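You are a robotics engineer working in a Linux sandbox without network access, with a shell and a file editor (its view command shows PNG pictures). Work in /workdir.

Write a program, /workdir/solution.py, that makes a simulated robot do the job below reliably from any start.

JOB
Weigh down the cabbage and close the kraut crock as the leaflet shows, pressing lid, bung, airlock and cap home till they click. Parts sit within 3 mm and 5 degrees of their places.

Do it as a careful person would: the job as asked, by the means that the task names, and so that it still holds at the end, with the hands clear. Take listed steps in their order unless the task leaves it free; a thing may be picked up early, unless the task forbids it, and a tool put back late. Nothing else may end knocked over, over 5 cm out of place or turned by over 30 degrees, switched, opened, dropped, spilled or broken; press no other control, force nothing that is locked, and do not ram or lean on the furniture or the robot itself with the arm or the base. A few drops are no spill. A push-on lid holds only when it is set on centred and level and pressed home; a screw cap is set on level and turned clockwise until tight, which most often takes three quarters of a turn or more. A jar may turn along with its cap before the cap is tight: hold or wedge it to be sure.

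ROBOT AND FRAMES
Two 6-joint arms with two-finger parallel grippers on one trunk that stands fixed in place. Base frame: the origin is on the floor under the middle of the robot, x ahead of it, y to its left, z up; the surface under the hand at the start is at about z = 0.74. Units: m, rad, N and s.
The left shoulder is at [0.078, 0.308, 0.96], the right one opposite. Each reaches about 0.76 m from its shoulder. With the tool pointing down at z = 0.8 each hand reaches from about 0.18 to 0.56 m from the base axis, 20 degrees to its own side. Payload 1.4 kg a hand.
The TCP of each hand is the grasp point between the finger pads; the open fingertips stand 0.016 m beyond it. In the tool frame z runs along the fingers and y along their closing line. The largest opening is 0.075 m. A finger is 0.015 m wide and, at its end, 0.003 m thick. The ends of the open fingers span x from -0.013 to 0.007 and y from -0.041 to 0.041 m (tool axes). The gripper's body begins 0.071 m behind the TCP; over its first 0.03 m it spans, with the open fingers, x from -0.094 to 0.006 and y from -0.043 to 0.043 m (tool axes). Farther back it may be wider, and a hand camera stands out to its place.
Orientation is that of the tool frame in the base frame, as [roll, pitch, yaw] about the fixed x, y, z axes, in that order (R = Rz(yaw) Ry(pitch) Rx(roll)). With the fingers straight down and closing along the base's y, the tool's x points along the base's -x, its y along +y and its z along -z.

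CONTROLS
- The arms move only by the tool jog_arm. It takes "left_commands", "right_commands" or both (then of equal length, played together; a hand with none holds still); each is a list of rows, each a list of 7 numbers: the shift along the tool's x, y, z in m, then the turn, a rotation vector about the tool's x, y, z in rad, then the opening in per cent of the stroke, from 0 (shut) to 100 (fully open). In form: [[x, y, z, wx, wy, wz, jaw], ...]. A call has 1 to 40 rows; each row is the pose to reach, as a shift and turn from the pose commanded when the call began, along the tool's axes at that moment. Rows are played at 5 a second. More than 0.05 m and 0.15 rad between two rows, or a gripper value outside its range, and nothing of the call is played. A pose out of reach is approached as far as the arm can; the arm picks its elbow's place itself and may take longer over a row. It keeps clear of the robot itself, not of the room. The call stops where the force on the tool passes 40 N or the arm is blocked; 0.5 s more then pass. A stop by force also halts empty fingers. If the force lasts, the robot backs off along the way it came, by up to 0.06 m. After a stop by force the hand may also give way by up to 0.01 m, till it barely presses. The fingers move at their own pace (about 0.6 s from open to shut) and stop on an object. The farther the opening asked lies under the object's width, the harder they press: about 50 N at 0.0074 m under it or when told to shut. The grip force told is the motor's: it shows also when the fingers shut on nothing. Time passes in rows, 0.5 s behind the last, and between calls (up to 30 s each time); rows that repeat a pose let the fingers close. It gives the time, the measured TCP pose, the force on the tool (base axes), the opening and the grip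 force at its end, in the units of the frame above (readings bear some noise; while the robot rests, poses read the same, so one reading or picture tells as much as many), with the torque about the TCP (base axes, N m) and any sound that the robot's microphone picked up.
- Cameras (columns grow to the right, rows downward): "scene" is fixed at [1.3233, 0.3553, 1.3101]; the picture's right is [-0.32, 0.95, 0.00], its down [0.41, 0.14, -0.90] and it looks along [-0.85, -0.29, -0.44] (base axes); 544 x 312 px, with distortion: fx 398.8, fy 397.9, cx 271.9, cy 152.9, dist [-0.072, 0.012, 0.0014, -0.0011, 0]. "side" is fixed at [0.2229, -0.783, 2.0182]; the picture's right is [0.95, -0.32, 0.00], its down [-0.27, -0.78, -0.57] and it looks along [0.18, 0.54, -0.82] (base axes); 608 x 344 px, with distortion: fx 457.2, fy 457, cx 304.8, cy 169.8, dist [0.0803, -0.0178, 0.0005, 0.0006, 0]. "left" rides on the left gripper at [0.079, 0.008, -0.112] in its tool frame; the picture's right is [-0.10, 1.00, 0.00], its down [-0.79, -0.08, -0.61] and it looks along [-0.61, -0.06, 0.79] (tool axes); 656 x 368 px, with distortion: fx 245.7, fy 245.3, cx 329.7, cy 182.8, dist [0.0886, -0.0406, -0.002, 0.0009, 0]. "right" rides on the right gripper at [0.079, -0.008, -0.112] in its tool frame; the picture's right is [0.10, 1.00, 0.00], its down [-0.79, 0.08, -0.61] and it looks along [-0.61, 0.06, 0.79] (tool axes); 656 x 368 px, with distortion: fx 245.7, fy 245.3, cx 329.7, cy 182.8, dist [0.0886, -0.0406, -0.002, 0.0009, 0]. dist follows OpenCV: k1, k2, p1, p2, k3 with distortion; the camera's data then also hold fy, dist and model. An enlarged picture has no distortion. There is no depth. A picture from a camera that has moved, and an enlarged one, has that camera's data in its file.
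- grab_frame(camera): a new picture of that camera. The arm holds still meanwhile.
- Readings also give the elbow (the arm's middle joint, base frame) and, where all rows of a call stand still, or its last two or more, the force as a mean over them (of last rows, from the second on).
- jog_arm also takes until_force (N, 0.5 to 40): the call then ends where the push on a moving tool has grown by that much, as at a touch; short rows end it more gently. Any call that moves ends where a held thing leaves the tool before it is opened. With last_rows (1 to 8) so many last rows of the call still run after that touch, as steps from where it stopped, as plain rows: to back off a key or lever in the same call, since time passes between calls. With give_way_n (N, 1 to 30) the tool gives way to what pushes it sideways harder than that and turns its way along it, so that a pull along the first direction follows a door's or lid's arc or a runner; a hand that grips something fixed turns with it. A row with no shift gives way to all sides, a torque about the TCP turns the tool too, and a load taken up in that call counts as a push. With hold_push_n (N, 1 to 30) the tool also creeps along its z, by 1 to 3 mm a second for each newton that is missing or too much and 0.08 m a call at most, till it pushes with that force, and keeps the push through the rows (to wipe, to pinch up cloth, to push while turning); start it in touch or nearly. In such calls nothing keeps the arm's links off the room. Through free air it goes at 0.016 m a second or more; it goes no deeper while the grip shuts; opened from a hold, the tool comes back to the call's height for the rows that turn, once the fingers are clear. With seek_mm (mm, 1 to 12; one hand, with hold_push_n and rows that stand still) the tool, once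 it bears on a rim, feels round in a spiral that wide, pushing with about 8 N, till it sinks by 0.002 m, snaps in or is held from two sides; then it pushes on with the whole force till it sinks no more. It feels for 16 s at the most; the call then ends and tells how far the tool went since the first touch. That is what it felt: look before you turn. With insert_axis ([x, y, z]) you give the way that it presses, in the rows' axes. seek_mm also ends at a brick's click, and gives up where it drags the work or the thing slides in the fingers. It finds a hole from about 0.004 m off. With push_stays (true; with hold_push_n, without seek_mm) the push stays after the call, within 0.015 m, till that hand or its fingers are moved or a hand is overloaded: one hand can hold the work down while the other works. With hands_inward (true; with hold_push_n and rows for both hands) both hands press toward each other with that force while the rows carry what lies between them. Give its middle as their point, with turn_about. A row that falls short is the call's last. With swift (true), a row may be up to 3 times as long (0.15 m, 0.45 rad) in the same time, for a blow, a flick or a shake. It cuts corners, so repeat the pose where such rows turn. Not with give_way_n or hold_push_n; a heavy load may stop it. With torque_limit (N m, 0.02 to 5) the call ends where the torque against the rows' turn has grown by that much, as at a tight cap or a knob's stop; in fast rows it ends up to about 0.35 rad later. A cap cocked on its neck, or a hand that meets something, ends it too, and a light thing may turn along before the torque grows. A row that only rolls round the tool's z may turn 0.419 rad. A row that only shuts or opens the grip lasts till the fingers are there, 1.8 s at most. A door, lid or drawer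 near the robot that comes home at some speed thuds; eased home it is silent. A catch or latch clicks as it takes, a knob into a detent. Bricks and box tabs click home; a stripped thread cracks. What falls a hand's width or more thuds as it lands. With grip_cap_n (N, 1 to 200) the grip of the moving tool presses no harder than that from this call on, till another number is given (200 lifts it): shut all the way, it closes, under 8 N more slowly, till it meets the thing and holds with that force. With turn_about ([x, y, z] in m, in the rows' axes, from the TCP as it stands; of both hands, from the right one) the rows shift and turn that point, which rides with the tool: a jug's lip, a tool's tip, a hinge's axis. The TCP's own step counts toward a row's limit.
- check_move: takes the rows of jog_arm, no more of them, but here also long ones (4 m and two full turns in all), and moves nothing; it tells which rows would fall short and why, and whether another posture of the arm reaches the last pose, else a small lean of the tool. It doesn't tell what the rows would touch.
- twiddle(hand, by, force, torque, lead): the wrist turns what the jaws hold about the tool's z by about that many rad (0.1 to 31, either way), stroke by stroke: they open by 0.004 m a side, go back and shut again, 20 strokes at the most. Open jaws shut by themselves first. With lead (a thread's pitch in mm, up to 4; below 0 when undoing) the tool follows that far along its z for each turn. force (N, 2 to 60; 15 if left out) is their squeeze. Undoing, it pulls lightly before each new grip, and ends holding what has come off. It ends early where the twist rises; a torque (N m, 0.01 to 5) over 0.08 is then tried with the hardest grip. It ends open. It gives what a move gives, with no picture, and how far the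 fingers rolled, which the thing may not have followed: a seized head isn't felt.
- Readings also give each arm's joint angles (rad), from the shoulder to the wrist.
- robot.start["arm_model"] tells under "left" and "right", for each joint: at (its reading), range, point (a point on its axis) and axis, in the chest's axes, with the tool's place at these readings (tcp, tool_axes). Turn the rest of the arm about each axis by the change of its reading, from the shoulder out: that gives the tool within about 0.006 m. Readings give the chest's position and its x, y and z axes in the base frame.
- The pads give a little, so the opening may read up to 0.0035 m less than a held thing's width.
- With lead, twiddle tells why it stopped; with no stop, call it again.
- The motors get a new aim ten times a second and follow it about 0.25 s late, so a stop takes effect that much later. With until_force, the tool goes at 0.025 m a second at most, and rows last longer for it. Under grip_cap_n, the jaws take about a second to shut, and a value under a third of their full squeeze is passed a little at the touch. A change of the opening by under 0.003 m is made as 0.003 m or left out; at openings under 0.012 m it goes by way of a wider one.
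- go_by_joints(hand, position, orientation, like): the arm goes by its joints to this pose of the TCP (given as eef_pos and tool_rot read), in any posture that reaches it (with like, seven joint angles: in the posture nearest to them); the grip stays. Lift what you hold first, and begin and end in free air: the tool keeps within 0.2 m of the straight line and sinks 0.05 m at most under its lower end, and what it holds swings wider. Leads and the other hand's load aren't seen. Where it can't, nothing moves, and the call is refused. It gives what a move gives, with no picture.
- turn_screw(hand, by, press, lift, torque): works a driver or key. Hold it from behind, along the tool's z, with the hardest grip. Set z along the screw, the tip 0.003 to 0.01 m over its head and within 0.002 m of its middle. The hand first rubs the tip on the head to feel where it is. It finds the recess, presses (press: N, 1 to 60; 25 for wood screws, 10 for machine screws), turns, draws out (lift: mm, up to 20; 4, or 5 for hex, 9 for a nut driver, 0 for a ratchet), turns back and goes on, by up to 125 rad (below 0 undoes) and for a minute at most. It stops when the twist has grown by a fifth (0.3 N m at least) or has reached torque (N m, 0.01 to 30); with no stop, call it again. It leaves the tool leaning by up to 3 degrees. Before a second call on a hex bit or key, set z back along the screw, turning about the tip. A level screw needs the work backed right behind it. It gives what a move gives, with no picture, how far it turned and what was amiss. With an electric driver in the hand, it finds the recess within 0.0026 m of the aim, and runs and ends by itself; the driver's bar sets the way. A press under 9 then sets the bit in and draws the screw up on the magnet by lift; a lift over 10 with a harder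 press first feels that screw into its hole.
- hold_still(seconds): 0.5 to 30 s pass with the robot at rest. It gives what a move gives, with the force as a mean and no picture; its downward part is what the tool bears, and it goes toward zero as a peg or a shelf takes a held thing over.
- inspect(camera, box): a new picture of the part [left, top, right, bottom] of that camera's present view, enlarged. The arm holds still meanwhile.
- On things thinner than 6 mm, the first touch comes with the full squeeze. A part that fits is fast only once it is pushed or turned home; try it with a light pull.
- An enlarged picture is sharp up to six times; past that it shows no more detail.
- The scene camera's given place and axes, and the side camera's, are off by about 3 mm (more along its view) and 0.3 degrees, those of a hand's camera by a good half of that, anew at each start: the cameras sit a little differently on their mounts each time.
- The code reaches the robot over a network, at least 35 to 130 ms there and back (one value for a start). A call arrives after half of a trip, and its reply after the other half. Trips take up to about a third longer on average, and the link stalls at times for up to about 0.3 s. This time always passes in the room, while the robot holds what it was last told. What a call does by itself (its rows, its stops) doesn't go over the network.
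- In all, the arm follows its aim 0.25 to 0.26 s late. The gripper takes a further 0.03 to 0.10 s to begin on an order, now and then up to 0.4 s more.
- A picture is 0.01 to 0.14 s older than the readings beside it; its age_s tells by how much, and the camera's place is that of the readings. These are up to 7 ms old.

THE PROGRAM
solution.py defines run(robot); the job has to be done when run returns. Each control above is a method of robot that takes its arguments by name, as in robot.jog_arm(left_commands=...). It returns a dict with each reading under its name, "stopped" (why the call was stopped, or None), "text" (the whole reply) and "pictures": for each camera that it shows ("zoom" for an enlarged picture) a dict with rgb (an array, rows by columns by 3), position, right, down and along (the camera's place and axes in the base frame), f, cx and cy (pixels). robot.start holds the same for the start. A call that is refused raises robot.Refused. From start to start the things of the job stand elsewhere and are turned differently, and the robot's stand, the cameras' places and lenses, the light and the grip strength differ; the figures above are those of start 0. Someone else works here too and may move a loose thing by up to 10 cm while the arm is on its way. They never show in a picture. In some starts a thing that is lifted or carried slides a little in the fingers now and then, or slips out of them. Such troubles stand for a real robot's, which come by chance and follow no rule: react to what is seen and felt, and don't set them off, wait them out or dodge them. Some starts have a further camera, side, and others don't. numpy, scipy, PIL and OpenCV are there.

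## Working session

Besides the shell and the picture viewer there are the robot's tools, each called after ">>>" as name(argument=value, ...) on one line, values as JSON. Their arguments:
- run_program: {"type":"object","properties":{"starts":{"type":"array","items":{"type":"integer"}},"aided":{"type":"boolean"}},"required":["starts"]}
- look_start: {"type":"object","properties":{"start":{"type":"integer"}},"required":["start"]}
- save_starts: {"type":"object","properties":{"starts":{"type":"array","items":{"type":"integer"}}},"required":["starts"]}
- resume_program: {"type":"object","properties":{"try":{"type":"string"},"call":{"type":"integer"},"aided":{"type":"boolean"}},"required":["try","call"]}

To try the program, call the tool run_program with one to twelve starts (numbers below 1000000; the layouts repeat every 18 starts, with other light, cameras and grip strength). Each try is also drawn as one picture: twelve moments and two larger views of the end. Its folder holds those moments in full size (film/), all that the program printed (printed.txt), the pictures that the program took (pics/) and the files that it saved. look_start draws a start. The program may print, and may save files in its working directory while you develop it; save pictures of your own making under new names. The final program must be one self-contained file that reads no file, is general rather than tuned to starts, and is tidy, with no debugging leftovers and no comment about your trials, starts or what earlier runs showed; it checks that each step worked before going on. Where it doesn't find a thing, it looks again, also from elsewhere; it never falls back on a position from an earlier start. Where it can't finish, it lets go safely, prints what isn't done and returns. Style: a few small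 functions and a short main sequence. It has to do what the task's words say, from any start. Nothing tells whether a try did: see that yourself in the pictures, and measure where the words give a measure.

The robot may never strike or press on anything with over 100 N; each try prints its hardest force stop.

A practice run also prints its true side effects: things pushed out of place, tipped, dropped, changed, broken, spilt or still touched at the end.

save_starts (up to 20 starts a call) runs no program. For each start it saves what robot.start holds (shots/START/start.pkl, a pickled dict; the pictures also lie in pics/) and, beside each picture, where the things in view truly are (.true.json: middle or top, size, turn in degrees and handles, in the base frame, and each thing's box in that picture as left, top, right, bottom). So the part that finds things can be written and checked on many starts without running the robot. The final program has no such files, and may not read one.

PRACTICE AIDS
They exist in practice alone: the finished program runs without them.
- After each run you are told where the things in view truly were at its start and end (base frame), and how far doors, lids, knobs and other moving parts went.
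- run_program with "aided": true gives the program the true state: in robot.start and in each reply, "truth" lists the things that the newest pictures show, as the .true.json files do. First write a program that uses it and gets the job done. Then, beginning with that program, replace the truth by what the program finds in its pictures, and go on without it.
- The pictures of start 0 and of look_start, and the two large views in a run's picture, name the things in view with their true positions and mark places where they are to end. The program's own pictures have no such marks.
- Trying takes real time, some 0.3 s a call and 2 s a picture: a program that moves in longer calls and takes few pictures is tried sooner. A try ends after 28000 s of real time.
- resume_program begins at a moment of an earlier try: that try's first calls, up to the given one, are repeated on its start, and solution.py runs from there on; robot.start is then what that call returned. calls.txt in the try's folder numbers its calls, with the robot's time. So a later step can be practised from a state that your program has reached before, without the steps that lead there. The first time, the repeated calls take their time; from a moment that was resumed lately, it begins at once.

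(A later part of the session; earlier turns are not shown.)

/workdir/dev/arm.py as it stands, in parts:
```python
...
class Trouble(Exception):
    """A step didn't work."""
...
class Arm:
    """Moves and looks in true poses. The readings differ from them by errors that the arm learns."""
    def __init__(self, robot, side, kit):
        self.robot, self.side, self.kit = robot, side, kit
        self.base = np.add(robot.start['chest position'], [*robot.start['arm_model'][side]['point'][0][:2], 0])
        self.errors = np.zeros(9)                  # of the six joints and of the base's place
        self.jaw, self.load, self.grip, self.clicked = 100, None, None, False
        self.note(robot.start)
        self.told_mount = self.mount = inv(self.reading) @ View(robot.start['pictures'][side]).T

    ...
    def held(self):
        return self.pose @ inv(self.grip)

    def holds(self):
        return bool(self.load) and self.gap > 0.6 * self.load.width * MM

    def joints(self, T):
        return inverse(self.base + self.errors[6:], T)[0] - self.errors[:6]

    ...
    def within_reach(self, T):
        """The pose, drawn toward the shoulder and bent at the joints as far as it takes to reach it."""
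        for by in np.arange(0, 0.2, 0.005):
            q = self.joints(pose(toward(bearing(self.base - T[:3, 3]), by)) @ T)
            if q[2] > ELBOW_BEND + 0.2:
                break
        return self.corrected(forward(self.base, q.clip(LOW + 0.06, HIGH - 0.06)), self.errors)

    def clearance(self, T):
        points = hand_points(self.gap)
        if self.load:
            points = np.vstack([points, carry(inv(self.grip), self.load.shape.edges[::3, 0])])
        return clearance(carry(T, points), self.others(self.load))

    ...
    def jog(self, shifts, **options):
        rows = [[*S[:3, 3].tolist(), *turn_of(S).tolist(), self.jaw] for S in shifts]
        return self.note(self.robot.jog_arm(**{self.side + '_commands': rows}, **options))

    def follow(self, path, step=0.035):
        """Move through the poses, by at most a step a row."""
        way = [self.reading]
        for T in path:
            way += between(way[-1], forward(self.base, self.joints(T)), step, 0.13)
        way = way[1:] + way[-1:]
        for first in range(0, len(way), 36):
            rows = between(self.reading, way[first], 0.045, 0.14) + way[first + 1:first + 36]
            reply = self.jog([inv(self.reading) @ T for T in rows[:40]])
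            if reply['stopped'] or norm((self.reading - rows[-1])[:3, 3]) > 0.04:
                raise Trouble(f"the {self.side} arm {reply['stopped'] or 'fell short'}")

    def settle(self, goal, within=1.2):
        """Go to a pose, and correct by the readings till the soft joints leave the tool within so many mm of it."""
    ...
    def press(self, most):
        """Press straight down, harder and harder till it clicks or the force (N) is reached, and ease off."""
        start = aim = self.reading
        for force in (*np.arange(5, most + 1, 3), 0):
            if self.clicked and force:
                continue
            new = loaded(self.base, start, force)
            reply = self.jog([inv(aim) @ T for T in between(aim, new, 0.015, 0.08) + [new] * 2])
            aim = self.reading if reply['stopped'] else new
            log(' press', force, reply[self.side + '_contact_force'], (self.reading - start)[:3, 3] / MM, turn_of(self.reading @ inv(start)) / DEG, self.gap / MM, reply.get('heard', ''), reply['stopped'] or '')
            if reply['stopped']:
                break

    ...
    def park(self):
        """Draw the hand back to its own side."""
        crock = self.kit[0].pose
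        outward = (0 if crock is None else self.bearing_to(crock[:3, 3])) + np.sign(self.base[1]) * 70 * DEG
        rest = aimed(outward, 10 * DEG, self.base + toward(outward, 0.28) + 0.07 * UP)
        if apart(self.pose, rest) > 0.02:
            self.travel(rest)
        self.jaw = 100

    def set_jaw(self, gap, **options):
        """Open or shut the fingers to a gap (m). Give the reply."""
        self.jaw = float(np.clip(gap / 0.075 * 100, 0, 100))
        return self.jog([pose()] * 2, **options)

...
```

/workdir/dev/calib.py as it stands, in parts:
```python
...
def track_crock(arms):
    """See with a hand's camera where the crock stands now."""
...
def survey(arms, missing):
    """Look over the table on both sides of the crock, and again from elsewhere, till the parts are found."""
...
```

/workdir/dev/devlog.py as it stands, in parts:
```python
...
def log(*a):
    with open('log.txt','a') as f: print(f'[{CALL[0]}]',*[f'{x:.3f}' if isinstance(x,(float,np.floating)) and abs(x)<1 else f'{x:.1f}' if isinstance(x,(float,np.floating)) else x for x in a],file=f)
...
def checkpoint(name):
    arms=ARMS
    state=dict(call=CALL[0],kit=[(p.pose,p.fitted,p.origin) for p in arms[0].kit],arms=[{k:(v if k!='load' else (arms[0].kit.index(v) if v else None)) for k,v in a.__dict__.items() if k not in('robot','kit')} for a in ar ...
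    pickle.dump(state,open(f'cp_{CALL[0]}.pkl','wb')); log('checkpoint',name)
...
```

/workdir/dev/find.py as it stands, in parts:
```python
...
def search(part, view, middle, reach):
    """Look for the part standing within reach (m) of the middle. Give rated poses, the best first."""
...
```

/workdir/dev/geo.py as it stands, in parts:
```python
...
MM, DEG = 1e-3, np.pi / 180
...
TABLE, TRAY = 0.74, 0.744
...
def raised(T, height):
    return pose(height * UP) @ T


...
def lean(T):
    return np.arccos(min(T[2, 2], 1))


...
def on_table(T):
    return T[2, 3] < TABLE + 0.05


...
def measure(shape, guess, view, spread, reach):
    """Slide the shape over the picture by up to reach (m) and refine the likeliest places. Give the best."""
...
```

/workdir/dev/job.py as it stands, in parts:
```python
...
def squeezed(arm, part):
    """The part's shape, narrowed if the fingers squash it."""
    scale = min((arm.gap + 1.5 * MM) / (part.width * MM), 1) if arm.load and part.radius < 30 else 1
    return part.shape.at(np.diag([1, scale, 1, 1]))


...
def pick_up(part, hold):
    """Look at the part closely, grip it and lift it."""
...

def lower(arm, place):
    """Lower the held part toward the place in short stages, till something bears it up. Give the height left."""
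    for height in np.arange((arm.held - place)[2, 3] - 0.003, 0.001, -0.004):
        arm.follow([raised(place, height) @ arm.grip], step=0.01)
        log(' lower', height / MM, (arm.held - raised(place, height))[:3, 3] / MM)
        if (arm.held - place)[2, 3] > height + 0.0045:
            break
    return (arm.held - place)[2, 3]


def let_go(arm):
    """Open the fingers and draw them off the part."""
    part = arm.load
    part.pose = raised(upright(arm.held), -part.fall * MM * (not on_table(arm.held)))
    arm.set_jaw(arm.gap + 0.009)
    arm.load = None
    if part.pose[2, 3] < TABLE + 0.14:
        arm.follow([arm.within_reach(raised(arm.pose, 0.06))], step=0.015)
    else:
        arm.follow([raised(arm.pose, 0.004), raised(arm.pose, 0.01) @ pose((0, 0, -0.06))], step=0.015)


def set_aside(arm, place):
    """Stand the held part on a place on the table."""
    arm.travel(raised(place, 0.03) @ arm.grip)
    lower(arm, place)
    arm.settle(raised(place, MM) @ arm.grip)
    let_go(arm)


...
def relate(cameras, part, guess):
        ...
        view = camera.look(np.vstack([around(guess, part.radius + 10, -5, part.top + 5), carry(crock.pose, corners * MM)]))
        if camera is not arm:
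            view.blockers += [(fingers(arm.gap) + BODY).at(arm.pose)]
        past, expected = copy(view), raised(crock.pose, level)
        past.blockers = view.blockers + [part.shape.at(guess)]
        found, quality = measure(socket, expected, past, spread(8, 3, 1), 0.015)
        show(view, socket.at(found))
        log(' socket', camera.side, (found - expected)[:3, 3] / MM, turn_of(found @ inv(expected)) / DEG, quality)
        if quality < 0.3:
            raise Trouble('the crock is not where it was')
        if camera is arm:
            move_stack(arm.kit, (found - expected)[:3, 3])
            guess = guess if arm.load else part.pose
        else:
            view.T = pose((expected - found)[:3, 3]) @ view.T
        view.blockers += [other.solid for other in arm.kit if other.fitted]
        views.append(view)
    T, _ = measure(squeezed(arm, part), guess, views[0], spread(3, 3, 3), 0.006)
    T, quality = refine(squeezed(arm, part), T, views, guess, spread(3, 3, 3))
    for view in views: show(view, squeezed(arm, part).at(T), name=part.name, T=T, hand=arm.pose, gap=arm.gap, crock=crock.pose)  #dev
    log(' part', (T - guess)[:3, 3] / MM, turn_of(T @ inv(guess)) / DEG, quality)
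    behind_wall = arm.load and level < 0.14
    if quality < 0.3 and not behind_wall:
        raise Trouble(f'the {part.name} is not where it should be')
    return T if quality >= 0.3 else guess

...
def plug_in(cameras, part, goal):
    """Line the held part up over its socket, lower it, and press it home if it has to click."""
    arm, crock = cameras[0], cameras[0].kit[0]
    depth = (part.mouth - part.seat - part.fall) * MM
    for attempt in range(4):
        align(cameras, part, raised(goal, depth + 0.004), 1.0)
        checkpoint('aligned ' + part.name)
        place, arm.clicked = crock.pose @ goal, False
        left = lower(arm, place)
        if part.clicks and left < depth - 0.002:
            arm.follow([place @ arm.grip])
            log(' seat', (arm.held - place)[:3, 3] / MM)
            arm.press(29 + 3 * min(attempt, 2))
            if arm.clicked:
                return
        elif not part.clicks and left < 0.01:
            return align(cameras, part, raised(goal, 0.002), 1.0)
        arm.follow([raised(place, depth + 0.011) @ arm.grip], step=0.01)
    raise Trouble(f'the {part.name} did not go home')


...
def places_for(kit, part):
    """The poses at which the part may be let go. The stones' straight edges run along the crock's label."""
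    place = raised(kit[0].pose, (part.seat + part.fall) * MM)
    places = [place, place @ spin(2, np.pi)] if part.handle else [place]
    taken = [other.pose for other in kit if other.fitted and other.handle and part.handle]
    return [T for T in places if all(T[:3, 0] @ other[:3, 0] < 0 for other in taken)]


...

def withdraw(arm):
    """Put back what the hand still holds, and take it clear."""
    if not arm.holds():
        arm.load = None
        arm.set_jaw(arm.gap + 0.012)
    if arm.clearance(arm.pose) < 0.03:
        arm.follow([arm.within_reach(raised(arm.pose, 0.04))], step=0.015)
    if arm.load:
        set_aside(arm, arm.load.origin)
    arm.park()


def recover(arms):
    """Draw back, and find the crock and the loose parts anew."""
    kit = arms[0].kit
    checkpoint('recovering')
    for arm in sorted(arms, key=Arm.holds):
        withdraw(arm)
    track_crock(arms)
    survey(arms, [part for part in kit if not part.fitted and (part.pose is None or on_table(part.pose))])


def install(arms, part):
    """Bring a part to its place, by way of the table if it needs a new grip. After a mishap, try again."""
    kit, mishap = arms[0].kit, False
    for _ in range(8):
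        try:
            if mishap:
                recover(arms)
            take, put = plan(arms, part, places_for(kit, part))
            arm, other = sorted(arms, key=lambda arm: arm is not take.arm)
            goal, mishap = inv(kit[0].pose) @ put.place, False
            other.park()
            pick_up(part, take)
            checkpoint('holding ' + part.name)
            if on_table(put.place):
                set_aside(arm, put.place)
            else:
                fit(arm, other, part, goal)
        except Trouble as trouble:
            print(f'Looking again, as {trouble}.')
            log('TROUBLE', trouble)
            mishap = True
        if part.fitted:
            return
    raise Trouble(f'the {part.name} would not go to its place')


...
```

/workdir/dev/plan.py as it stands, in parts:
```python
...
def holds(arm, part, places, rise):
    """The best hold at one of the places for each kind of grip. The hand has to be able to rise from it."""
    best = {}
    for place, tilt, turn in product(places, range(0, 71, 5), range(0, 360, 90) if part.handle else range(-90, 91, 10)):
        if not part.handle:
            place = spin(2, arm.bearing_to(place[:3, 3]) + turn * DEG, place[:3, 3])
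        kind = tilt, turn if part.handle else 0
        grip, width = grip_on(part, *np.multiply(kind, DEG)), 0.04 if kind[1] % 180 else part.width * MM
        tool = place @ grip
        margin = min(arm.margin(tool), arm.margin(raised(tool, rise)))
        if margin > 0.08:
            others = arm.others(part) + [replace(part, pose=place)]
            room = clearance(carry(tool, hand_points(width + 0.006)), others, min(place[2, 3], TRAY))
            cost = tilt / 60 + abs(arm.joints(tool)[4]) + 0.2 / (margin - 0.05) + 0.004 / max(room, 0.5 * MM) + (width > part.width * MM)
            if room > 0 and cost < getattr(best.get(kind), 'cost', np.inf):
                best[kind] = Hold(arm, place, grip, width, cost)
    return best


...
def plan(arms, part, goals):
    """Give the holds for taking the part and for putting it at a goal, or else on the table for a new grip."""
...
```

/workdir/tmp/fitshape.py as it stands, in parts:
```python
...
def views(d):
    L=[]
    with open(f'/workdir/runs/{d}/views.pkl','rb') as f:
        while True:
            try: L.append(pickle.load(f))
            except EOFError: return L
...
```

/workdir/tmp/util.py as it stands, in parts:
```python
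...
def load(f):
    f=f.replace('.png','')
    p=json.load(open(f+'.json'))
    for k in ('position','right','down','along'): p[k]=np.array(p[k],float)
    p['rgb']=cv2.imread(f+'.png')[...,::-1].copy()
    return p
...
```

```bash
cd /workdir && cat > tmp/y1.py <<'EOF'
import re,glob,sys,numpy as np
np.set_printoptions(precision=1,suppress=True,linewidth=200,sign=' ')
def vecs(l): return [np.array([float(x) for x in v.replace(',',' ').split()]) for v in re.findall(r'\[([^\[\]]*[ ,][^\[\]]*)\]',l)]
for d in sorted(sum([glob.glob('/workdir/runs/'+a+'*') for a in sys.argv[2:]],[])):
    L=open(d+'/log.txt').read().split('\n'); part=None; rec={}
    for l in L:
        m=re.search(r'plan (\w+) (\w+) ([\d.]+)',l)
        if m: part=m[1]; rec[part]=dict(side=m[2],tilt=m[3],sock=[],press=[])
        elif part and ' miss' in l: rec[part]['miss']=vecs(l)[0]
        elif part and ' seat' in l: rec[part]['seat']=vecs(l)[0]
        elif part and ' press' in l: rec[part]['press'].append((l.split()[2],*vecs(l),'snap' in l))
        elif part and ' socket' in l: rec[part]['sock'].append(vecs(l)[1])
    r=rec.get(sys.argv[1])
    if r and 'cap' in rec and rec['cap']['sock'] and r['press']:
        s=[p for p in r['press'] if p[-1]] or r['press'][:1]
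        print(d[-6:],r['side'][0],r['tilt'],'seat',r.get('seat'),'snap',s[0][0],s[0][1],s[0][2],'after',r['press'][-1][1],'lean(x,y)',(np.mean(rec['cap']['sock'],0)[[1,0]]*[1,-1]))
EOF
python3 tmp/y1.py bung 023 025 026; sed -n '/^\[168\]/,/^\[187\]/p' runs/026_start61/log.txt | cut -c1-120; grep -A4 "^\[18[2-5]\]" runs/026_start61/replies.txt | grep "^\[\|pos\|force"
```

```text
tart37 r 40.0 seat [ 0.6  0.6  6.4] snap 8 [-3.6 -0.9 16.8] [ -0.7  -1.1 -11. ] after [-0.9  0.5  7.6] lean(x,y) [ 0.3  0.2]
tart38 r 50.0 seat [-0.2  1.3  6. ] snap 8 [-4.7 -2.8 17.5] [ -1.7  -1.2 -12.8] after [-6.4 -3.7  5.1] lean(x,y) [ 0.3  0. ]
tart39 r 50.0 seat [ 1.6  0.7  6.9] snap 5 [-7.4 -3.5 13.3] [ -0.9  -1.2 -10.3] after [-4.2 -2.8  2.7] lean(x,y) [ 0.1 -0.1]
tart41 r 45.0 seat [ 0.5  0.4  5.7] snap 5 [-7.4 -4.3 16.1] [ -1.6   1.2 -10.3] after [-6.8 -4.5  8.8] lean(x,y) [ 0.7  0.4]
tart44 r 40.0 seat [ 0.2  0.9  5.4] snap 5 [-4.7 -1.6 13.4] [ 0.2 -0.9 -8.8] after [-4.2 -1.8  6.9] lean(x,y) [ 0.5  0.1]
tart45 r 55.0 seat [ 1.6  0.4  6.6] snap 20 [-3.5 -1.8 25.6] [ -5.4  -4.3 -27.5] after [-5.2 -4.3  5.8] lean(x,y) [ 0.6  0.1]
tart56 r 50.0 seat [ 0.4  1.1  0.9] snap 5 [-4.9 -3.2 13.1] [-1.1 -0.4 -5.5] after [-6.2 -3.4  6. ] lean(x,y) [ 0.3 -0.1]
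tart58 r 50.0 seat [ 1.5  0.2  2.5] snap 8 [-4.4 -2.2 14.3] [-1.7 -1.1 -7.8] after [-2.4 -1.7  4.2] lean(x,y) [ 1.5  0.3]
tart46 r 50.0 seat [-0.2  1.   2.6] snap 8 [-4.3 -3.9 15.2] [-1.4 -1.1 -8.1] after [-4.3 -2.2  3.8] lean(x,y) [ 0.2 -0.1]
tart47 l 55.0 seat [ 2.4 -1.4  4.8] snap 11 [-4.6  2.1 19.8] [ -2.9   2.5 -12.4] after [-6.5  2.5  5.3] lean(x,y) [ 1.4  0.6]
tart48 r 40.0 seat [ 0.9  0.3  5.8] snap 8 [-3.4 -2.  17. ] [ -1.4  -0.8 -11.2] after [-4.9 -2.1  4.9] lean(x,y) [ 0.1 -0.1]
tart49 r 50.0 seat [ 0.9 -0.   5.6] snap 8 [-6.5 -3.9 18.6] [ -2.5  -0.1 -13.6] after [-4.6 -4.5  4.9] lean(x,y) [ 0.3  0.1]
tart51 r 55.0 seat [ 3.1  3.6  7.6] snap 20 [  3.3   3.7  22.3] [ -6.8  -6.4 -32.1] after [-2.5 -1.5  2.9] lean(x,y) [ 0.5  0.2]
tart52 r 55.0 seat [ 3.1  2.6  7.2] snap 17 [-1.2  0.  21.3] [ -7.   -3.9 -25.2] after [-6.1 -4.4  1.4] lean(x,y) [ 0.4 -0. ]
tart53 r 45.0 seat [ 0.4 -0.7  2.2] snap 8 [-3.3 -0.9 16.3] [-0.9 -1.4 -6.4] after [-3.  -1.1  5.3] lean(x,y) [ 0.5 -0.1]
tart54 r 45.0 seat [ 0.9  0.   5.6] snap 8 [-5.  -2.4 16.1] [ -2.1  -0.6 -11.7] after [-3.2 -1.7  8.3] lean(x,y) [ 0.8  0.5]
tart60 r 45.0 seat [ 0.6 -0.1  1.6] snap 8 [-4.3 -1.3 16.5] [-1.9 -0.4 -7.6] after [-4.7 -1.8  3.7] lean(x,y) [ 0.3  0.2]
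tart68 l 55.0 seat [ 0.6 -0.5  1.6] snap 8 [-4.8  2.1 15. ] [-2.3 -0.7 -8.3] after [-5.9  2.7  6.9] lean(x,y) [ 0.  0.]
[182] jog_arm {'left_commands': 2} 
left_eef_pos: [0.5961, 0.2804, 0.7871]
left_contact_force: [-5.1, 2.2, 18.9]
[183] jog_arm {'left_commands': 2} 
left_eef_pos: [0.596, 0.281, 0.7866]
left_contact_force: [-5.3, 0.8, 19.9]
[184] jog_arm {'left_commands': 2} 
left_eef_pos: [0.5961, 0.2815, 0.7858]
left_contact_force: [-10.0, 0.5, 20.3]
[185] jog_arm {'left_commands': 2} 
left_eef_pos: [0.5975, 0.2812, 0.7807]
left_contact_force: [0.3, -0.3, 3.7]
```

```bash
cd /workdir && cat > tmp/y2.py <<'EOF'
import re,glob,sys,numpy as np
np.set_printoptions(precision=1,suppress=True,linewidth=200,sign=' ',floatmode='fixed')
def vecs(l): return [np.array([float(x) for x in v.replace(',',' ').split()]) for v in re.findall(r'\[([^\[\]]*[ ,][^\[\]]*)\]',l)]
import pickle
D=[]
for d in sorted(sum([glob.glob('/workdir/runs/'+a+'*') for a in sys.argv[2:]],[])):
    for l in open(d+'/log.txt'):
        m=re.search(r'plan (\w+) (\w+) ([\d.]+) ([\d.]+)',l)
        if m: side,tilt,w=m[2],m[3],m[4]
        if ' miss' in l: miss=vecs(l)
        if 'placed '+sys.argv[1] in l:
            c=pickle.load(open(sorted(glob.glob(d+'/cp_*.pkl'))[0],'rb'))['kit'][0][0][:3,:3]
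            p=vecs(l); D.append((*(c@miss[0])[:2],*(c@p[0])[:2])); print(d[-7:],side[0],tilt,w,'before',c@miss[0],c@miss[1],'after',c@p[0],c@p[1])
D=np.array(D); print('mean change',(D[:,2:]-D[:,:2]).mean(0),'sd',(D[:,2:]-D[:,:2]).std(0),'sd before',D[:,:2].std(0),'sd after',D[:,2:].std(0))
EOF
python3 tmp/y2.py bell 023 025 026; python3 tmp/y2.py plate 023 025 026 | tail -1; sed -n '/TROUBLE/,/spot/p' runs/026_start61/log.txt | head -14 | cut -c1-100
```

```text
start37 r 55.0 0.023 before [-0.1 -0.6  0.1] [ 0.2 -0.6 -0.6] after [ 0.9 -1.0  0.2] [-0.1  0.3 -1.0]
start38 r 55.0 0.023 before [-0.4  0.3  1.2] [-0.1  0.1 -1.6] after [ 0.0 -0.8  0.0] [-0.1 -0.1 -4.2]
start39 r 60.0 0.023 before [-0.1 -0.1  0.2] [ 0.1 -0.0 -0.2] after [-0.9 -0.3  0.0] [ 0.1 -0.2 -2.2]
start41 r 55.0 0.023 before [-0.4 -0.3  0.6] [-0.2 -0.1 -1.0] after [-0.6 -0.3  0.0] [ 0.2 -0.8 -1.8]
start44 r 55.0 0.023 before [ 0.5 -0.3 -0.2] [-0.0 -0.1 -0.3] after [ 0.4 -0.4  0.0] [ 0.8 -0.2 -1.1]
start45 r 60.0 0.023 before [-0.3  0.4 -1.5] [ 0.0  0.0  0.4] after [-0.5  0.9  0.0] [ 0.1 -0.5 -0.4]
start56 r 55.0 0.023 before [-0.5  0.0  0.2] [-0.1  0.3 -0.4] after [-1.4 -0.1  0.0] [-0.2 -0.1  0.9]
start58 r 60.0 0.023 before [ 0.4  0.5  0.4] [ 0.1  0.2  0.2] after [ 1.1  1.4  0.0] [-1.2  1.3  1.7]
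start46 r 60.0 0.023 before [-0.3 -0.1 -0.7] [-0.2 -0.1  0.1] after [-0.6 -0.3  0.0] [ 0.2 -0.0 -2.3]
start47 l 55.0 0.023 before [-0.4 -0.3  0.4] [ 0.1 -0.1  0.4] after [ 2.0  0.1 -0.1] [-0.5  1.9 -0.8]
start48 r 50.0 0.023 before [ 0.7  0.1 -0.1] [ 0.2 -0.2 -0.6] after [ 1.2 -0.3  0.0] [ 0.2  0.0 -0.9]
start49 r 60.0 0.023 before [ 0.4 -0.9  0.0] [-0.1  0.2 -0.2] after [ 0.0 -0.8  0.0] [ 0.1 -0.2 -0.3]
start51 r 60.0 0.023 before [-0.4  0.3  1.3] [ 0.1  0.1 -0.1] after [-0.2  0.8 -0.2] [-0.2  0.0  1.7]
start52 r 60.0 0.023 before [ 0.6 -0.1 -0.2] [-0.4 -0.2 -0.1] after [ 0.5 -0.5  0.1] [ 0.1 -0.2 -0.4]
start53 r 55.0 0.023 before [-0.2  0.0  1.7] [ 0.2  0.1 -0.9] after [-0.1  0.3  0.0] [-0.3  0.0 -1.5]
start54 r 55.0 0.023 before [ 0.4 -0.6  0.9] [-0.0 -0.1 -0.8] after [ 0.3 -0.8  0.0] [ 0.8 -0.5 -1.1]
start60 r 55.0 0.023 before [ 1.0  0.2 -0.2] [ 0.1 -0.1 -0.5] after [ 1.0  0.1  0.0] [ 0.3 -0.2  1.2]
start68 r 60.0 0.023 before [ 0.3  0.7  1.2] [ 0.4 -0.8 -0.5] after [-0.2  0.3  0.0] [ 0.1 -0.1 -1.5]
mean change [ 0.1 -0.1] sd [ 0.7  0.4] sd before [ 0.4  0.4] sd after [ 0.8  0.6]
mean change [ 0.1  0.0] sd [ 0.5  0.6] sd before [ 0.4  0.5] sd after [ 0.7  0.6]
[167] TROUBLE the crock is not where it was
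[167] checkpoint recovering
[172]  lower 30.8 [ 0.6  0.8 -0.7]
[173]  lower 26.8 [-0.2  0.3 -0.2]
[174]  lower 22.8 [0.1 0.1 0.6]
[175]  lower 18.8 [-0.7  0.3 -1.4]
[176]  lower 14.8 [ 1.4 -0.   0.5]
[177]  lower 10.8 [-0.6 -0.6 -1.4]
[178]  lower 6.8 [-0.6  0.3  1.3]
[179]  lower 2.8 [-0.4 -1.3  4. ]
[184]  settle 4 [-0.1  0.2  1.1]
[191] spot [328.  446.2 737.4] 0.694 0.764 0.115
[215] TROUBLE the crock is not where it was
[215] checkpoint recovering
```

```bash
cd /workdir && python3 - <<'EOF'
def sub(path, old, new, count=1):
    s=open(path).read(); assert s.count(old)>=1, (path, old); open(path,'w').write(s.replace(old,new,count))
def between(path,a,b,new):
    s=open(path).read(); i=s.index(a); j=s.index(b,i+1); open(path,'w').write(s[:i]+new+s[j:])
A='dev/arm.py'
sub(A,'''    def follow(self, path, step=0.035):
        """Move through the poses, by at most a step a row."""
        way = [self.reading]
''','''    def follow(self, path, step=0.035, onward=False):
        """Move through the poses, by at most a step a row. Onward from the last aim, no lag is made up for."""
        way = [self.aim if onward else self.reading]
''')
sub(A,'''        way = way[1:] + way[-1:]
        for first in range(0, len(way), 36):
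            rows = between(self.reading, way[first], 0.045, 0.14) + way[first + 1:first + 36]
            reply = self.jog([inv(self.reading) @ T for T in rows[:40]])
''','''        start, way, self.aim = way[0], way[1:] + way[-1:], way[-1]
        for first in range(0, len(way), 36):
            rows = between(start, way[first], 0.045, 0.14) + way[first + 1:first + 36]
            reply = self.jog([inv(start) @ T for T in rows[:40]])
            start = self.reading
''')
sub(A,"        start = aim = self.reading\n","        start = aim = self.aim\n")
sub(A,"        self.told_mount = self.mount","        self.aim = self.reading\n        self.told_mount = self.mount")
sub(A,"self.gap / MM, reply.get('heard', '')","self.gap / MM, reply.get('heard', '')")
J='dev/job.py'
between(J,'def lower(','def let_go(','''def lower(arm, place):
    """Lower the held part toward the place in short stages, till something bears it up. Give the height left."""
    lag = 0
    for height in np.arange((arm.held - place)[2, 3] - 0.003, 0.001, -0.004):
        arm.follow([raised(place, height) @ arm.grip], step=0.01, onward=lag > 0.0015)
        lag = (arm.held - place)[2, 3] - height
        log(' lower', height / MM, (arm.held - raised(place, height))[:3, 3] / MM)
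        if lag > 0.0045:
            break
    return (arm.held - place)[2, 3]


''')
sub(J,'''    lower(arm, place)
    arm.settle(raised(place, MM) @ arm.grip)
''','''    lower(arm, raised(place, -0.006))
    arm.follow([arm.pose], onward=True)
''')
sub(J,"            arm.follow([place @ arm.grip])\n","            arm.follow([place @ arm.grip], onward=True)\n")
sub(J,"arm.press(29 + 3 * min(attempt, 2))","arm.press(32 + 3 * min(attempt, 1))")
sub(J,'''        if quality < 0.3:
            raise Trouble('the crock is not where it was')
        if camera is arm:''','''        if quality < 0.3:
            continue
        if camera is arm:''')
sub(J,'''    T, _ = measure(squeezed(arm, part), guess, views[0]''','''    if not views:
        raise Trouble('the crock is not where it was')
    T, _ = measure(squeezed(arm, part), guess, views[0]''')
between(J,'def withdraw(','def install(','''def withdraw(arm, keep=False):
    """Put back what the hand still holds, unless it is to keep it, and take it clear."""
    if not arm.holds():
        arm.load = None
        arm.set_jaw(arm.gap + 0.012)
    if arm.clearance(arm.pose) < 0.03:
        arm.follow([arm.within_reach(raised(arm.pose, 0.04))], step=0.015)
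    if arm.load and not keep:
        set_aside(arm, arm.load.origin)
    arm.park()


def recover(arms, part):
    """Draw back, and find the crock and the loose parts anew. The cup can't stand by itself, so it stays held."""
    checkpoint('recovering')
    for arm in sorted(arms, key=Arm.holds):
        withdraw(arm, keep=part.name == 'cup')
    track_crock(arms)
    if not any(arm.load for arm in arms):
        survey(arms, [part for part in arms[0].kit if part.pose is None or not part.fitted and on_table(part.pose)])


''')
sub(J,'''                recover(arms)
            take, put = plan(arms, part, places_for(kit, part))
            arm, other = sorted(arms, key=lambda arm: arm is not take.arm)
            goal, mishap = inv(kit[0].pose) @ put.place, False
            other.park()
            pick_up(part, take)
            checkpoint('holding ' + part.name)
''','''                recover(arms, part)
            mishap = False
            if not any(arm.load for arm in arms):
                take, put = plan(arms, part, places_for(kit, part))
                arm, other = sorted(arms, key=lambda arm: arm is not take.arm)
                goal = inv(kit[0].pose) @ put.place
                other.park()
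                pick_up(part, take)
                checkpoint('holding ' + part.name)
''')
sub(A,"        self.jaw = 100\n\n    def set_jaw","        self.jaw = 0 if self.load else 100\n\n    def set_jaw")
P='dev/plan.py'
sub(P,'''            cost = tilt / 60 + abs(arm.joints(tool)[4]) + 0.2 / (margin - 0.05) + 0.004 / max(room, 0.5 * MM) + (width > part.width * MM)
''','''            hides_socket = place[2, 3] > TABLE + 0.14 and tilt < 40
            cost = (tilt / 60 + abs(arm.joints(tool)[4]) + 0.2 / (margin - 0.05) + 0.004 / max(room, 0.5 * MM)
                    + (width > part.width * MM) + 2.5 * hides_socket)
''')
EOF
python3 build.py dev; cat tmp/u4.py | head -30; time python3 tmp/u4.py 2>&1 | cut -c1-200 | tail -20
```

```text
1157 lines
import sys; sys.path.insert(0,'/workdir/dev')
from dbg import *
import builtins; builtins.log=lambda *a:None
from job import *
from truth import *
import time
class R: pass
def desc(h): 
    T=h.place@h.grip; return f"{np.degrees(bearing(T[:3,2]-T[:3,0])-h.arm.bearing_to(T[:3,3])+np.pi)%360-180:.0f}"
for s in (map(int,sys.argv[1:]) if sys.argv[1:] else range(18)):
    r=R(); r.start=start(s); P=layout(s); kit=make_kit(); arms=[Arm(r,h,kit) for h in('left','right')]
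    for p,k in zip(kit,'crock plate stone stone2 lid bung cup bell cap'.split()): p.pose=P[k]
    line=f'{s:2d}'; t=time.time()
    for i,p in enumerate(kit[1:],1):
        goals=places_for(kit,p)
        line+=f'|{p.name[:2]} '
        for _ in range(3):
            try: a,b=plan(arms,p,goals)
            except Trouble: line+='NONE'; p.pose=goals[0]; break
            line+=f"{a.arm.side[0].upper()}{np.degrees(np.arccos(-a.grip[2,2])):.0f}{'w' if a.width>p.width*MM else ''}({desc(a)},{desc(b)}){a.cost+b.cost:.0f} "
            p.pose=b.place
            if p.pose[2,3]>0.8: p.pose=raised(p.pose,-p.fall*MM); break
        p.fitted=True
    print(line,f'{time.time()-t:.0f}s',flush=True)
 0|pl L45(0,0)5 |st L45w(83,-14)7 |st L30w(-83,-16)7 |li R45(-20,0)6 |bu R45(0,0)5 |cu R50(0,0)6 |be R55(0,0)6 |ca R50(0,0)6  3s
 1|pl L45(0,0)5 |st L35(4,32)4 |st L0(18,-90)2 R30(-7,-28)4 |li R45(-20,0)6 |bu R40(0,0)5 |cu R40(0,0)5 |be R50(0,0)5 |ca R45(0,0)5  4s
 2|pl L45(0,0)6 |st L45w(78,25)8 |st L30w(-90,28)7 |li R45(-30,0)6 |bu R50(0,0)5 |cu R55(0,0)5 |be R60(0,0)6 |ca R50(0,0)6  3s
 3|pl L45(0,0)5 |st L45(-7,66)6 |st L5(7,-95)3 R40(-8,7)4 |li R45(-20,0)6 |bu R50(0,0)5 |cu R50(0,0)5 |be R55(0,0)6 |ca R50(0,0)6  4s
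 4|pl L45(0,0)6 |st L50w(84,-7)8 |st L35w(-83,-7)8 |li R45(-20,0)6 |bu R45(0,0)5 |cu R50(0,0)5 |be R55(0,0)6 |ca R50(0,0)6  2s
 5|pl L45(0,0)5 |st L35(-8,30)4 |st L0(9,-93)2 R35(-6,-28)4 |li R40(-20,0)6 |bu R45(0,0)5 |cu R45(0,0)5 |be R55(0,0)6 |ca R50(0,0)5  4s
 6|pl L45(0,0)5 |st L45w(83,20)8 |st L30w(-83,23)7 |li R45(-20,0)6 |bu R50(0,0)5 |cu R50(0,0)5 |be R55(0,0)6 |ca R50(0,0)6  3s
 7|pl L0(-90,90)4 |st L5(-48,-33)2 |st L0w(-120,68)6 |li L40(0,0)5 |bu L40(0,0)5 |cu L40(0,0)5 |be L40(0,0)5 |ca L40(0,0)5  3s
 8|pl L45(0,0)6 |st L30w(-91,18)7 |st L10(13,-91)3 R45(-6,45)5 |li R45(-20,-0)6 |bu R40(0,0)5 |cu R45(0,-0)5 |be R55(0,0)5 |ca R50(0,0)5  4s
 9|pl L45(0,0)5 |st L35(-13,69)5 |st L5(1,-77)3 R45(10,10)5 |li R45(-30,0)6 |bu R55(0,0)5 |cu R55(0,0)5 |be R60(0,0)6 |ca R50(0,0)6  4s
10|pl L45(0,0)5 |st L20w(-103,-7)7 |st L5(1,-76)3 R45(9,23)5 |li R45(-20,0)6 |bu R50(0,0)5 |cu R55(0,0)5 |be R60(0,0)6 |ca R50(0,0)6  4s
11|pl L45(0,0)6 |st L40(-13,-19)5 |st L5(1,97)3 L35(-84,-12)5 |li R55(-50,0)7 |bu L55(0,0)6 |cu R60(0,0)6 |be R60(0,0)7 |ca R25(0,0)5 L50(0,0)5  4s
12|pl L45(0,0)6 |st L45w(84,13)7 |st L30w(-83,15)7 |li R45(-20,0)6 |bu R40(0,0)5 |cu R40(0,0)5 |be R50(0,0)5 |ca R45(0,0)5  3s
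13|pl L45(0,0)6 |st L35(-7,42)4 |st L5(7,-97)3 R40(-8,-15)5 |li R45(-10,0)6 |bu R55(0,0)5 |cu R55(0,0)6 |be R60(0,0)6 |ca R50(0,0)6  3s
14|pl L45(0,0)6 |st L50w(78,-21)8 |st L35w(-90,-24)8 |li R55(-50,0)7 |bu L55(0,0)6 |cu R60(0,0)6 |be R60(0,0)9 |ca R25(0,0)5 L50(0,0)6  4s
15|pl L45(0,0)5 |st L40w(78,-9)7 |st L25w(-90,-10)6 |li R55(-50,0)7 |bu R55(0,0)6 |cu R60(0,0)6 |be R60(0,0)6 |ca R25(0,0)5 L45(0,0)5  3s
16|pl L45(0,0)6 |st L25w(-97,15)7 |st L5(7,-78)3 L45w(12,13)6 |li R45(-20,0)6 |bu R55(0,0)5 |cu R55(0,0)6 |be R60(0,0)6 |ca R50(0,0)6  3s
17|pl L45(0,0)6 |st L10(7,9)2 R40w(8,-13)6 |st L0(21,-92)2 R25w(89,-14)6 |li R40(-20,0)6 |bu R40(0,0)5 |cu R45(0,0)5 |be R55(0,0)5 |ca R50(0,0)5  5s
real	1m3.884s
user	1m3.419s
sys	0m0.443s
```

>>> run_program(starts=[79,65,76,55,57,59])

```text
start 79: the program ran to its end; ended at 552 s after 318 calls; force stops 0; side effects: none; picture: runs/027_start79/film.png
truly, at the start (base frame, m): kraut crock middle [0.336, 0.447, 0.82], turned 0.0 degrees; brine plate middle [0.219, 0.665, 0.762], turned -45.0 degrees; stone weight middle [0.049, 0.616, 0.761], turned 45.0 degrees; stone weight middle [0.127, 0.538, 0.761], turned 45.0 degrees; airlock bell middle [0.559, 0.134, 0.767], turned -45.0 degrees; crock lid middle [0.598, 0.279, 0.762], turned -45.0 degrees; bung middle [0.46, 0.233, 0.758], turned -45.0 degrees; airlock cup middle [0.502, 0.177, 0.783], turned -45.0 degrees; dust cap middle [0.629, 0.127, 0.752], turned -45.0 degrees; crock weights tray middle [0.141, 0.643, 0.747], turned -45.0 degrees
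truly, at the end (base frame, m): kraut crock middle [0.336, 0.447, 0.82], turned 0.0 degrees; brine plate middle [0.336, 0.447, 0.863], turned -84.0 degrees; stone weight middle [0.336, 0.418, 0.866], turned 179.0 degrees; stone weight middle [0.335, 0.478, 0.866], turned 0.0 degrees; airlock bell middle [0.337, 0.447, 0.968], turned 2.0 degrees; crock lid middle [0.336, 0.447, 0.909], turned -14.0 degrees; bung middle [0.336, 0.447, 0.927], turned -7.0 degrees; airlock cup middle [0.336, 0.448, 0.958], turned -2.0 degrees; dust cap middle [0.337, 0.448, 0.994], turned -1.0 degrees; crock weights tray middle [0.141, 0.643, 0.747], turned -45.0 degrees
The crock is weighed down and closed.

start 65: the program ran to its end; ended at 613 s after 418 calls; force stops 0; side effects: none; picture: runs/027_start65/film.png
truly, at the start (base frame, m): kraut crock middle [0.588, 0.078, 0.82], turned -38.0 degrees; brine plate middle [0.675, 0.315, 0.762], turned -90.0 degrees; stone weight middle [0.52, 0.401, 0.761], turned 0.0 degrees; stone weight middle [0.52, 0.291, 0.761], turned 0.0 degrees; airlock bell middle [0.54, -0.3, 0.767], turned -90.0 degrees; crock lid middle [0.67, -0.225, 0.762], turned -90.0 degrees; bung middle [0.54, -0.16, 0.758], turned -90.0 degrees; airlock cup middle [0.53, -0.23, 0.783], turned -90.0 degrees; dust cap middle [0.585, -0.355, 0.752], turned -90.0 degrees; crock weights tray middle [0.605, 0.355, 0.747], turned -90.0 degrees
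truly, at the end (base frame, m): kraut crock middle [0.588, 0.078, 0.82], turned -38.0 degrees; brine plate middle [0.589, 0.076, 0.863], turned -115.0 degrees; stone weight middle [0.569, 0.054, 0.866], turned 143.0 degrees; stone weight middle [0.605, 0.103, 0.866], turned -36.0 degrees; airlock bell middle [0.588, 0.08, 0.968], turned -50.0 degrees; crock lid middle [0.588, 0.078, 0.909], turned -9.0 degrees; bung middle [0.588, 0.078, 0.927], turned -69.0 degrees; airlock cup middle [0.589, 0.079, 0.958], turned -65.0 degrees; dust cap middle [0.589, 0.08, 0.994], turned -20.0 degrees
The crock is weighed down and closed.

start 76: the program ran to its end; ended at 508 s after 337 calls; force stops 0; side effects: none; picture: runs/027_start76/film.png
truly, at the start (base frame, m): kraut crock middle [0.56, -0.014, 0.82], turned 51.0 degrees; brine plate middle [0.646, 0.232, 0.762], turned -93.0 degrees; stone weight middle [0.496, 0.327, 0.761], turned -3.0 degrees; stone weight middle [0.489, 0.218, 0.761], turned -3.0 degrees; airlock bell middle [0.535, -0.344, 0.767], turned -88.0 degrees; crock lid middle [0.663, -0.265, 0.762], turned -88.0 degrees; bung middle [0.531, -0.205, 0.758], turned -88.0 degrees; airlock cup middle [0.523, -0.275, 0.783], turned -88.0 degrees; dust cap middle [0.582, -0.398, 0.752], turned -88.0 degrees; crock weights tray middle [0.578, 0.277, 0.747], turned -93.0 degrees
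truly, at the end (base frame, m): kraut crock middle [0.56, -0.014, 0.82], turned 51.0 degrees; brine plate middle [0.561, -0.014, 0.863], turned -119.0 degrees; stone weight middle [0.583, -0.032, 0.866], turned -126.0 degrees; stone weight middle [0.535, 0.004, 0.866], turned 54.0 degrees; airlock bell middle [0.561, -0.013, 0.968], turned -50.0 degrees; crock lid middle [0.56, -0.014, 0.909], turned -42.0 degrees; bung middle [0.56, -0.014, 0.927], turned -71.0 degrees; airlock cup middle [0.56, -0.014, 0.958], turned -60.0 degrees; dust cap middle [0.561, -0.014, 0.994], turned -47.0 degrees; crock weights tray middle [0.578, 0.277, 0.747], turned -93.0 degrees
The crock is weighed down and closed.

start 55: the program ran to its end; ended at 541 s after 361 calls; force stops 0; side effects: none; picture: runs/027_start55/film.png
truly, at the start (base frame, m): kraut crock middle [0.521, -0.032, 0.82], turned -1.0 degrees; brine plate middle [0.632, 0.206, 0.762], turned -88.0 degrees; stone weight middle [0.474, 0.287, 0.761], turned 2.0 degrees; stone weight middle [0.477, 0.177, 0.761], turned 2.0 degrees; airlock bell middle [0.544, -0.333, 0.767], turned -122.0 degrees; crock lid middle [0.67, -0.275, 0.762], turned -90.0 degrees; bung middle [0.54, -0.21, 0.758], turned -90.0 degrees; airlock cup middle [0.53, -0.28, 0.783], turned -90.0 degrees; dust cap middle [0.585, -0.405, 0.752], turned -90.0 degrees; crock weights tray middle [0.56, 0.244, 0.747], turned -88.0 degrees
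truly, at the end (base frame, m): kraut crock middle [0.521, -0.032, 0.82], turned -1.0 degrees; brine plate middle [0.519, -0.031, 0.863], turned -114.0 degrees; stone weight middle [0.519, -0.062, 0.866], turned 178.0 degrees; stone weight middle [0.521, 0.0, 0.866], turned -1.0 degrees; airlock bell middle [0.52, -0.031, 0.968], turned -85.0 degrees; crock lid middle [0.521, -0.032, 0.909], turned -43.0 degrees; bung middle [0.521, -0.032, 0.927], turned -72.0 degrees; airlock cup middle [0.521, -0.032, 0.958], turned -63.0 degrees; dust cap middle [0.521, -0.032, 0.994], turned -49.0 degrees; crock weights tray middle [0.56, 0.244, 0.747], turned -88.0 degrees
The crock is weighed down and closed.

start 57: the program ran to its end; ended at 613 s after 389 calls; force stops 0; side effects: none; picture: runs/027_start57/film.png
truly, at the start (base frame, m): kraut crock middle [0.54, 0.022, 0.82], turned 37.0 degrees; brine plate middle [0.675, 0.265, 0.762], turned -90.0 degrees; stone weight middle [0.52, 0.351, 0.761], turned 0.0 degrees; stone weight middle [0.52, 0.241, 0.761], turned 0.0 degrees; airlock bell middle [0.54, -0.35, 0.767], turned -90.0 degrees; crock lid middle [0.669, -0.255, 0.762], turned 81.0 degrees; bung middle [0.54, -0.21, 0.758], turned -90.0 degrees; airlock cup middle [0.53, -0.28, 0.783], turned -90.0 degrees; dust cap middle [0.585, -0.405, 0.752], turned -90.0 degrees; crock weights tray middle [0.605, 0.305, 0.747], turned -90.0 degrees
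truly, at the end (base frame, m): kraut crock middle [0.54, 0.022, 0.82], turned 37.0 degrees; brine plate middle [0.542, 0.022, 0.863], turned -115.0 degrees; stone weight middle [0.56, -0.003, 0.866], turned -141.0 degrees; stone weight middle [0.521, 0.047, 0.866], turned 38.0 degrees; airlock bell middle [0.54, 0.023, 0.968], turned -47.0 degrees; crock lid middle [0.54, 0.022, 0.909], turned 131.0 degrees; bung middle [0.541, 0.022, 0.927], turned -68.0 degrees; airlock cup middle [0.541, 0.022, 0.958], turned -59.0 degrees; dust cap middle [0.541, 0.022, 0.994], turned -45.0 degrees
Looking again, as the left arm stopped in row 5 (left hand): the held thing left the tool; the commanded pose is now the measured one.
Looking again, as the left arm stopped in row 5 (left hand): the held thing left the tool; the commanded pose is now the measured one.
The crock is weighed down and closed.

start 59: the program ran to its end; ended at 547 s after 395 calls; force stops 0; side effects: none; picture: runs/027_start59/film.png
truly, at the start (base frame, m): kraut crock middle [0.542, -0.011, 0.82], turned 180.0 degrees; brine plate middle [0.584, 0.215, 0.762], turned -95.0 degrees; stone weight middle [0.437, 0.315, 0.761], turned -5.0 degrees; stone weight middle [0.427, 0.205, 0.761], turned -5.0 degrees; airlock bell middle [0.49, -0.35, 0.767], turned -90.0 degrees; crock lid middle [0.62, -0.275, 0.762], turned -90.0 degrees; bung middle [0.49, -0.21, 0.758], turned -90.0 degrees; airlock cup middle [0.48, -0.28, 0.783], turned -90.0 degrees; dust cap middle [0.535, -0.405, 0.752], turned -90.0 degrees; crock weights tray middle [0.518, 0.261, 0.747], turned -95.0 degrees
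truly, at the end (base frame, m): kraut crock middle [0.542, -0.011, 0.82], turned 180.0 degrees; brine plate middle [0.543, -0.011, 0.863], turned -118.0 degrees; stone weight middle [0.541, -0.042, 0.866], turned 179.0 degrees; stone weight middle [0.54, 0.019, 0.866], turned -1.0 degrees; airlock bell middle [0.542, -0.012, 0.968], turned -51.0 degrees; crock lid middle [0.542, -0.011, 0.909], turned -80.0 degrees; bung middle [0.542, -0.011, 0.927], turned -73.0 degrees; airlock cup middle [0.542, -0.011, 0.958], turned -60.0 degrees; dust cap middle [0.542, -0.011, 0.994], turned -47.0 degrees; crock weights tray middle [0.518, 0.261, 0.747], turned -95.0 degrees; airlock parts tray middle [0.555, -0.305, 0.751], turned -90.0 degrees; folded blue t-shirt middle [0.549, 0.726, 0.789], turned 90.0 degrees
The crock is weighed down and closed.
```

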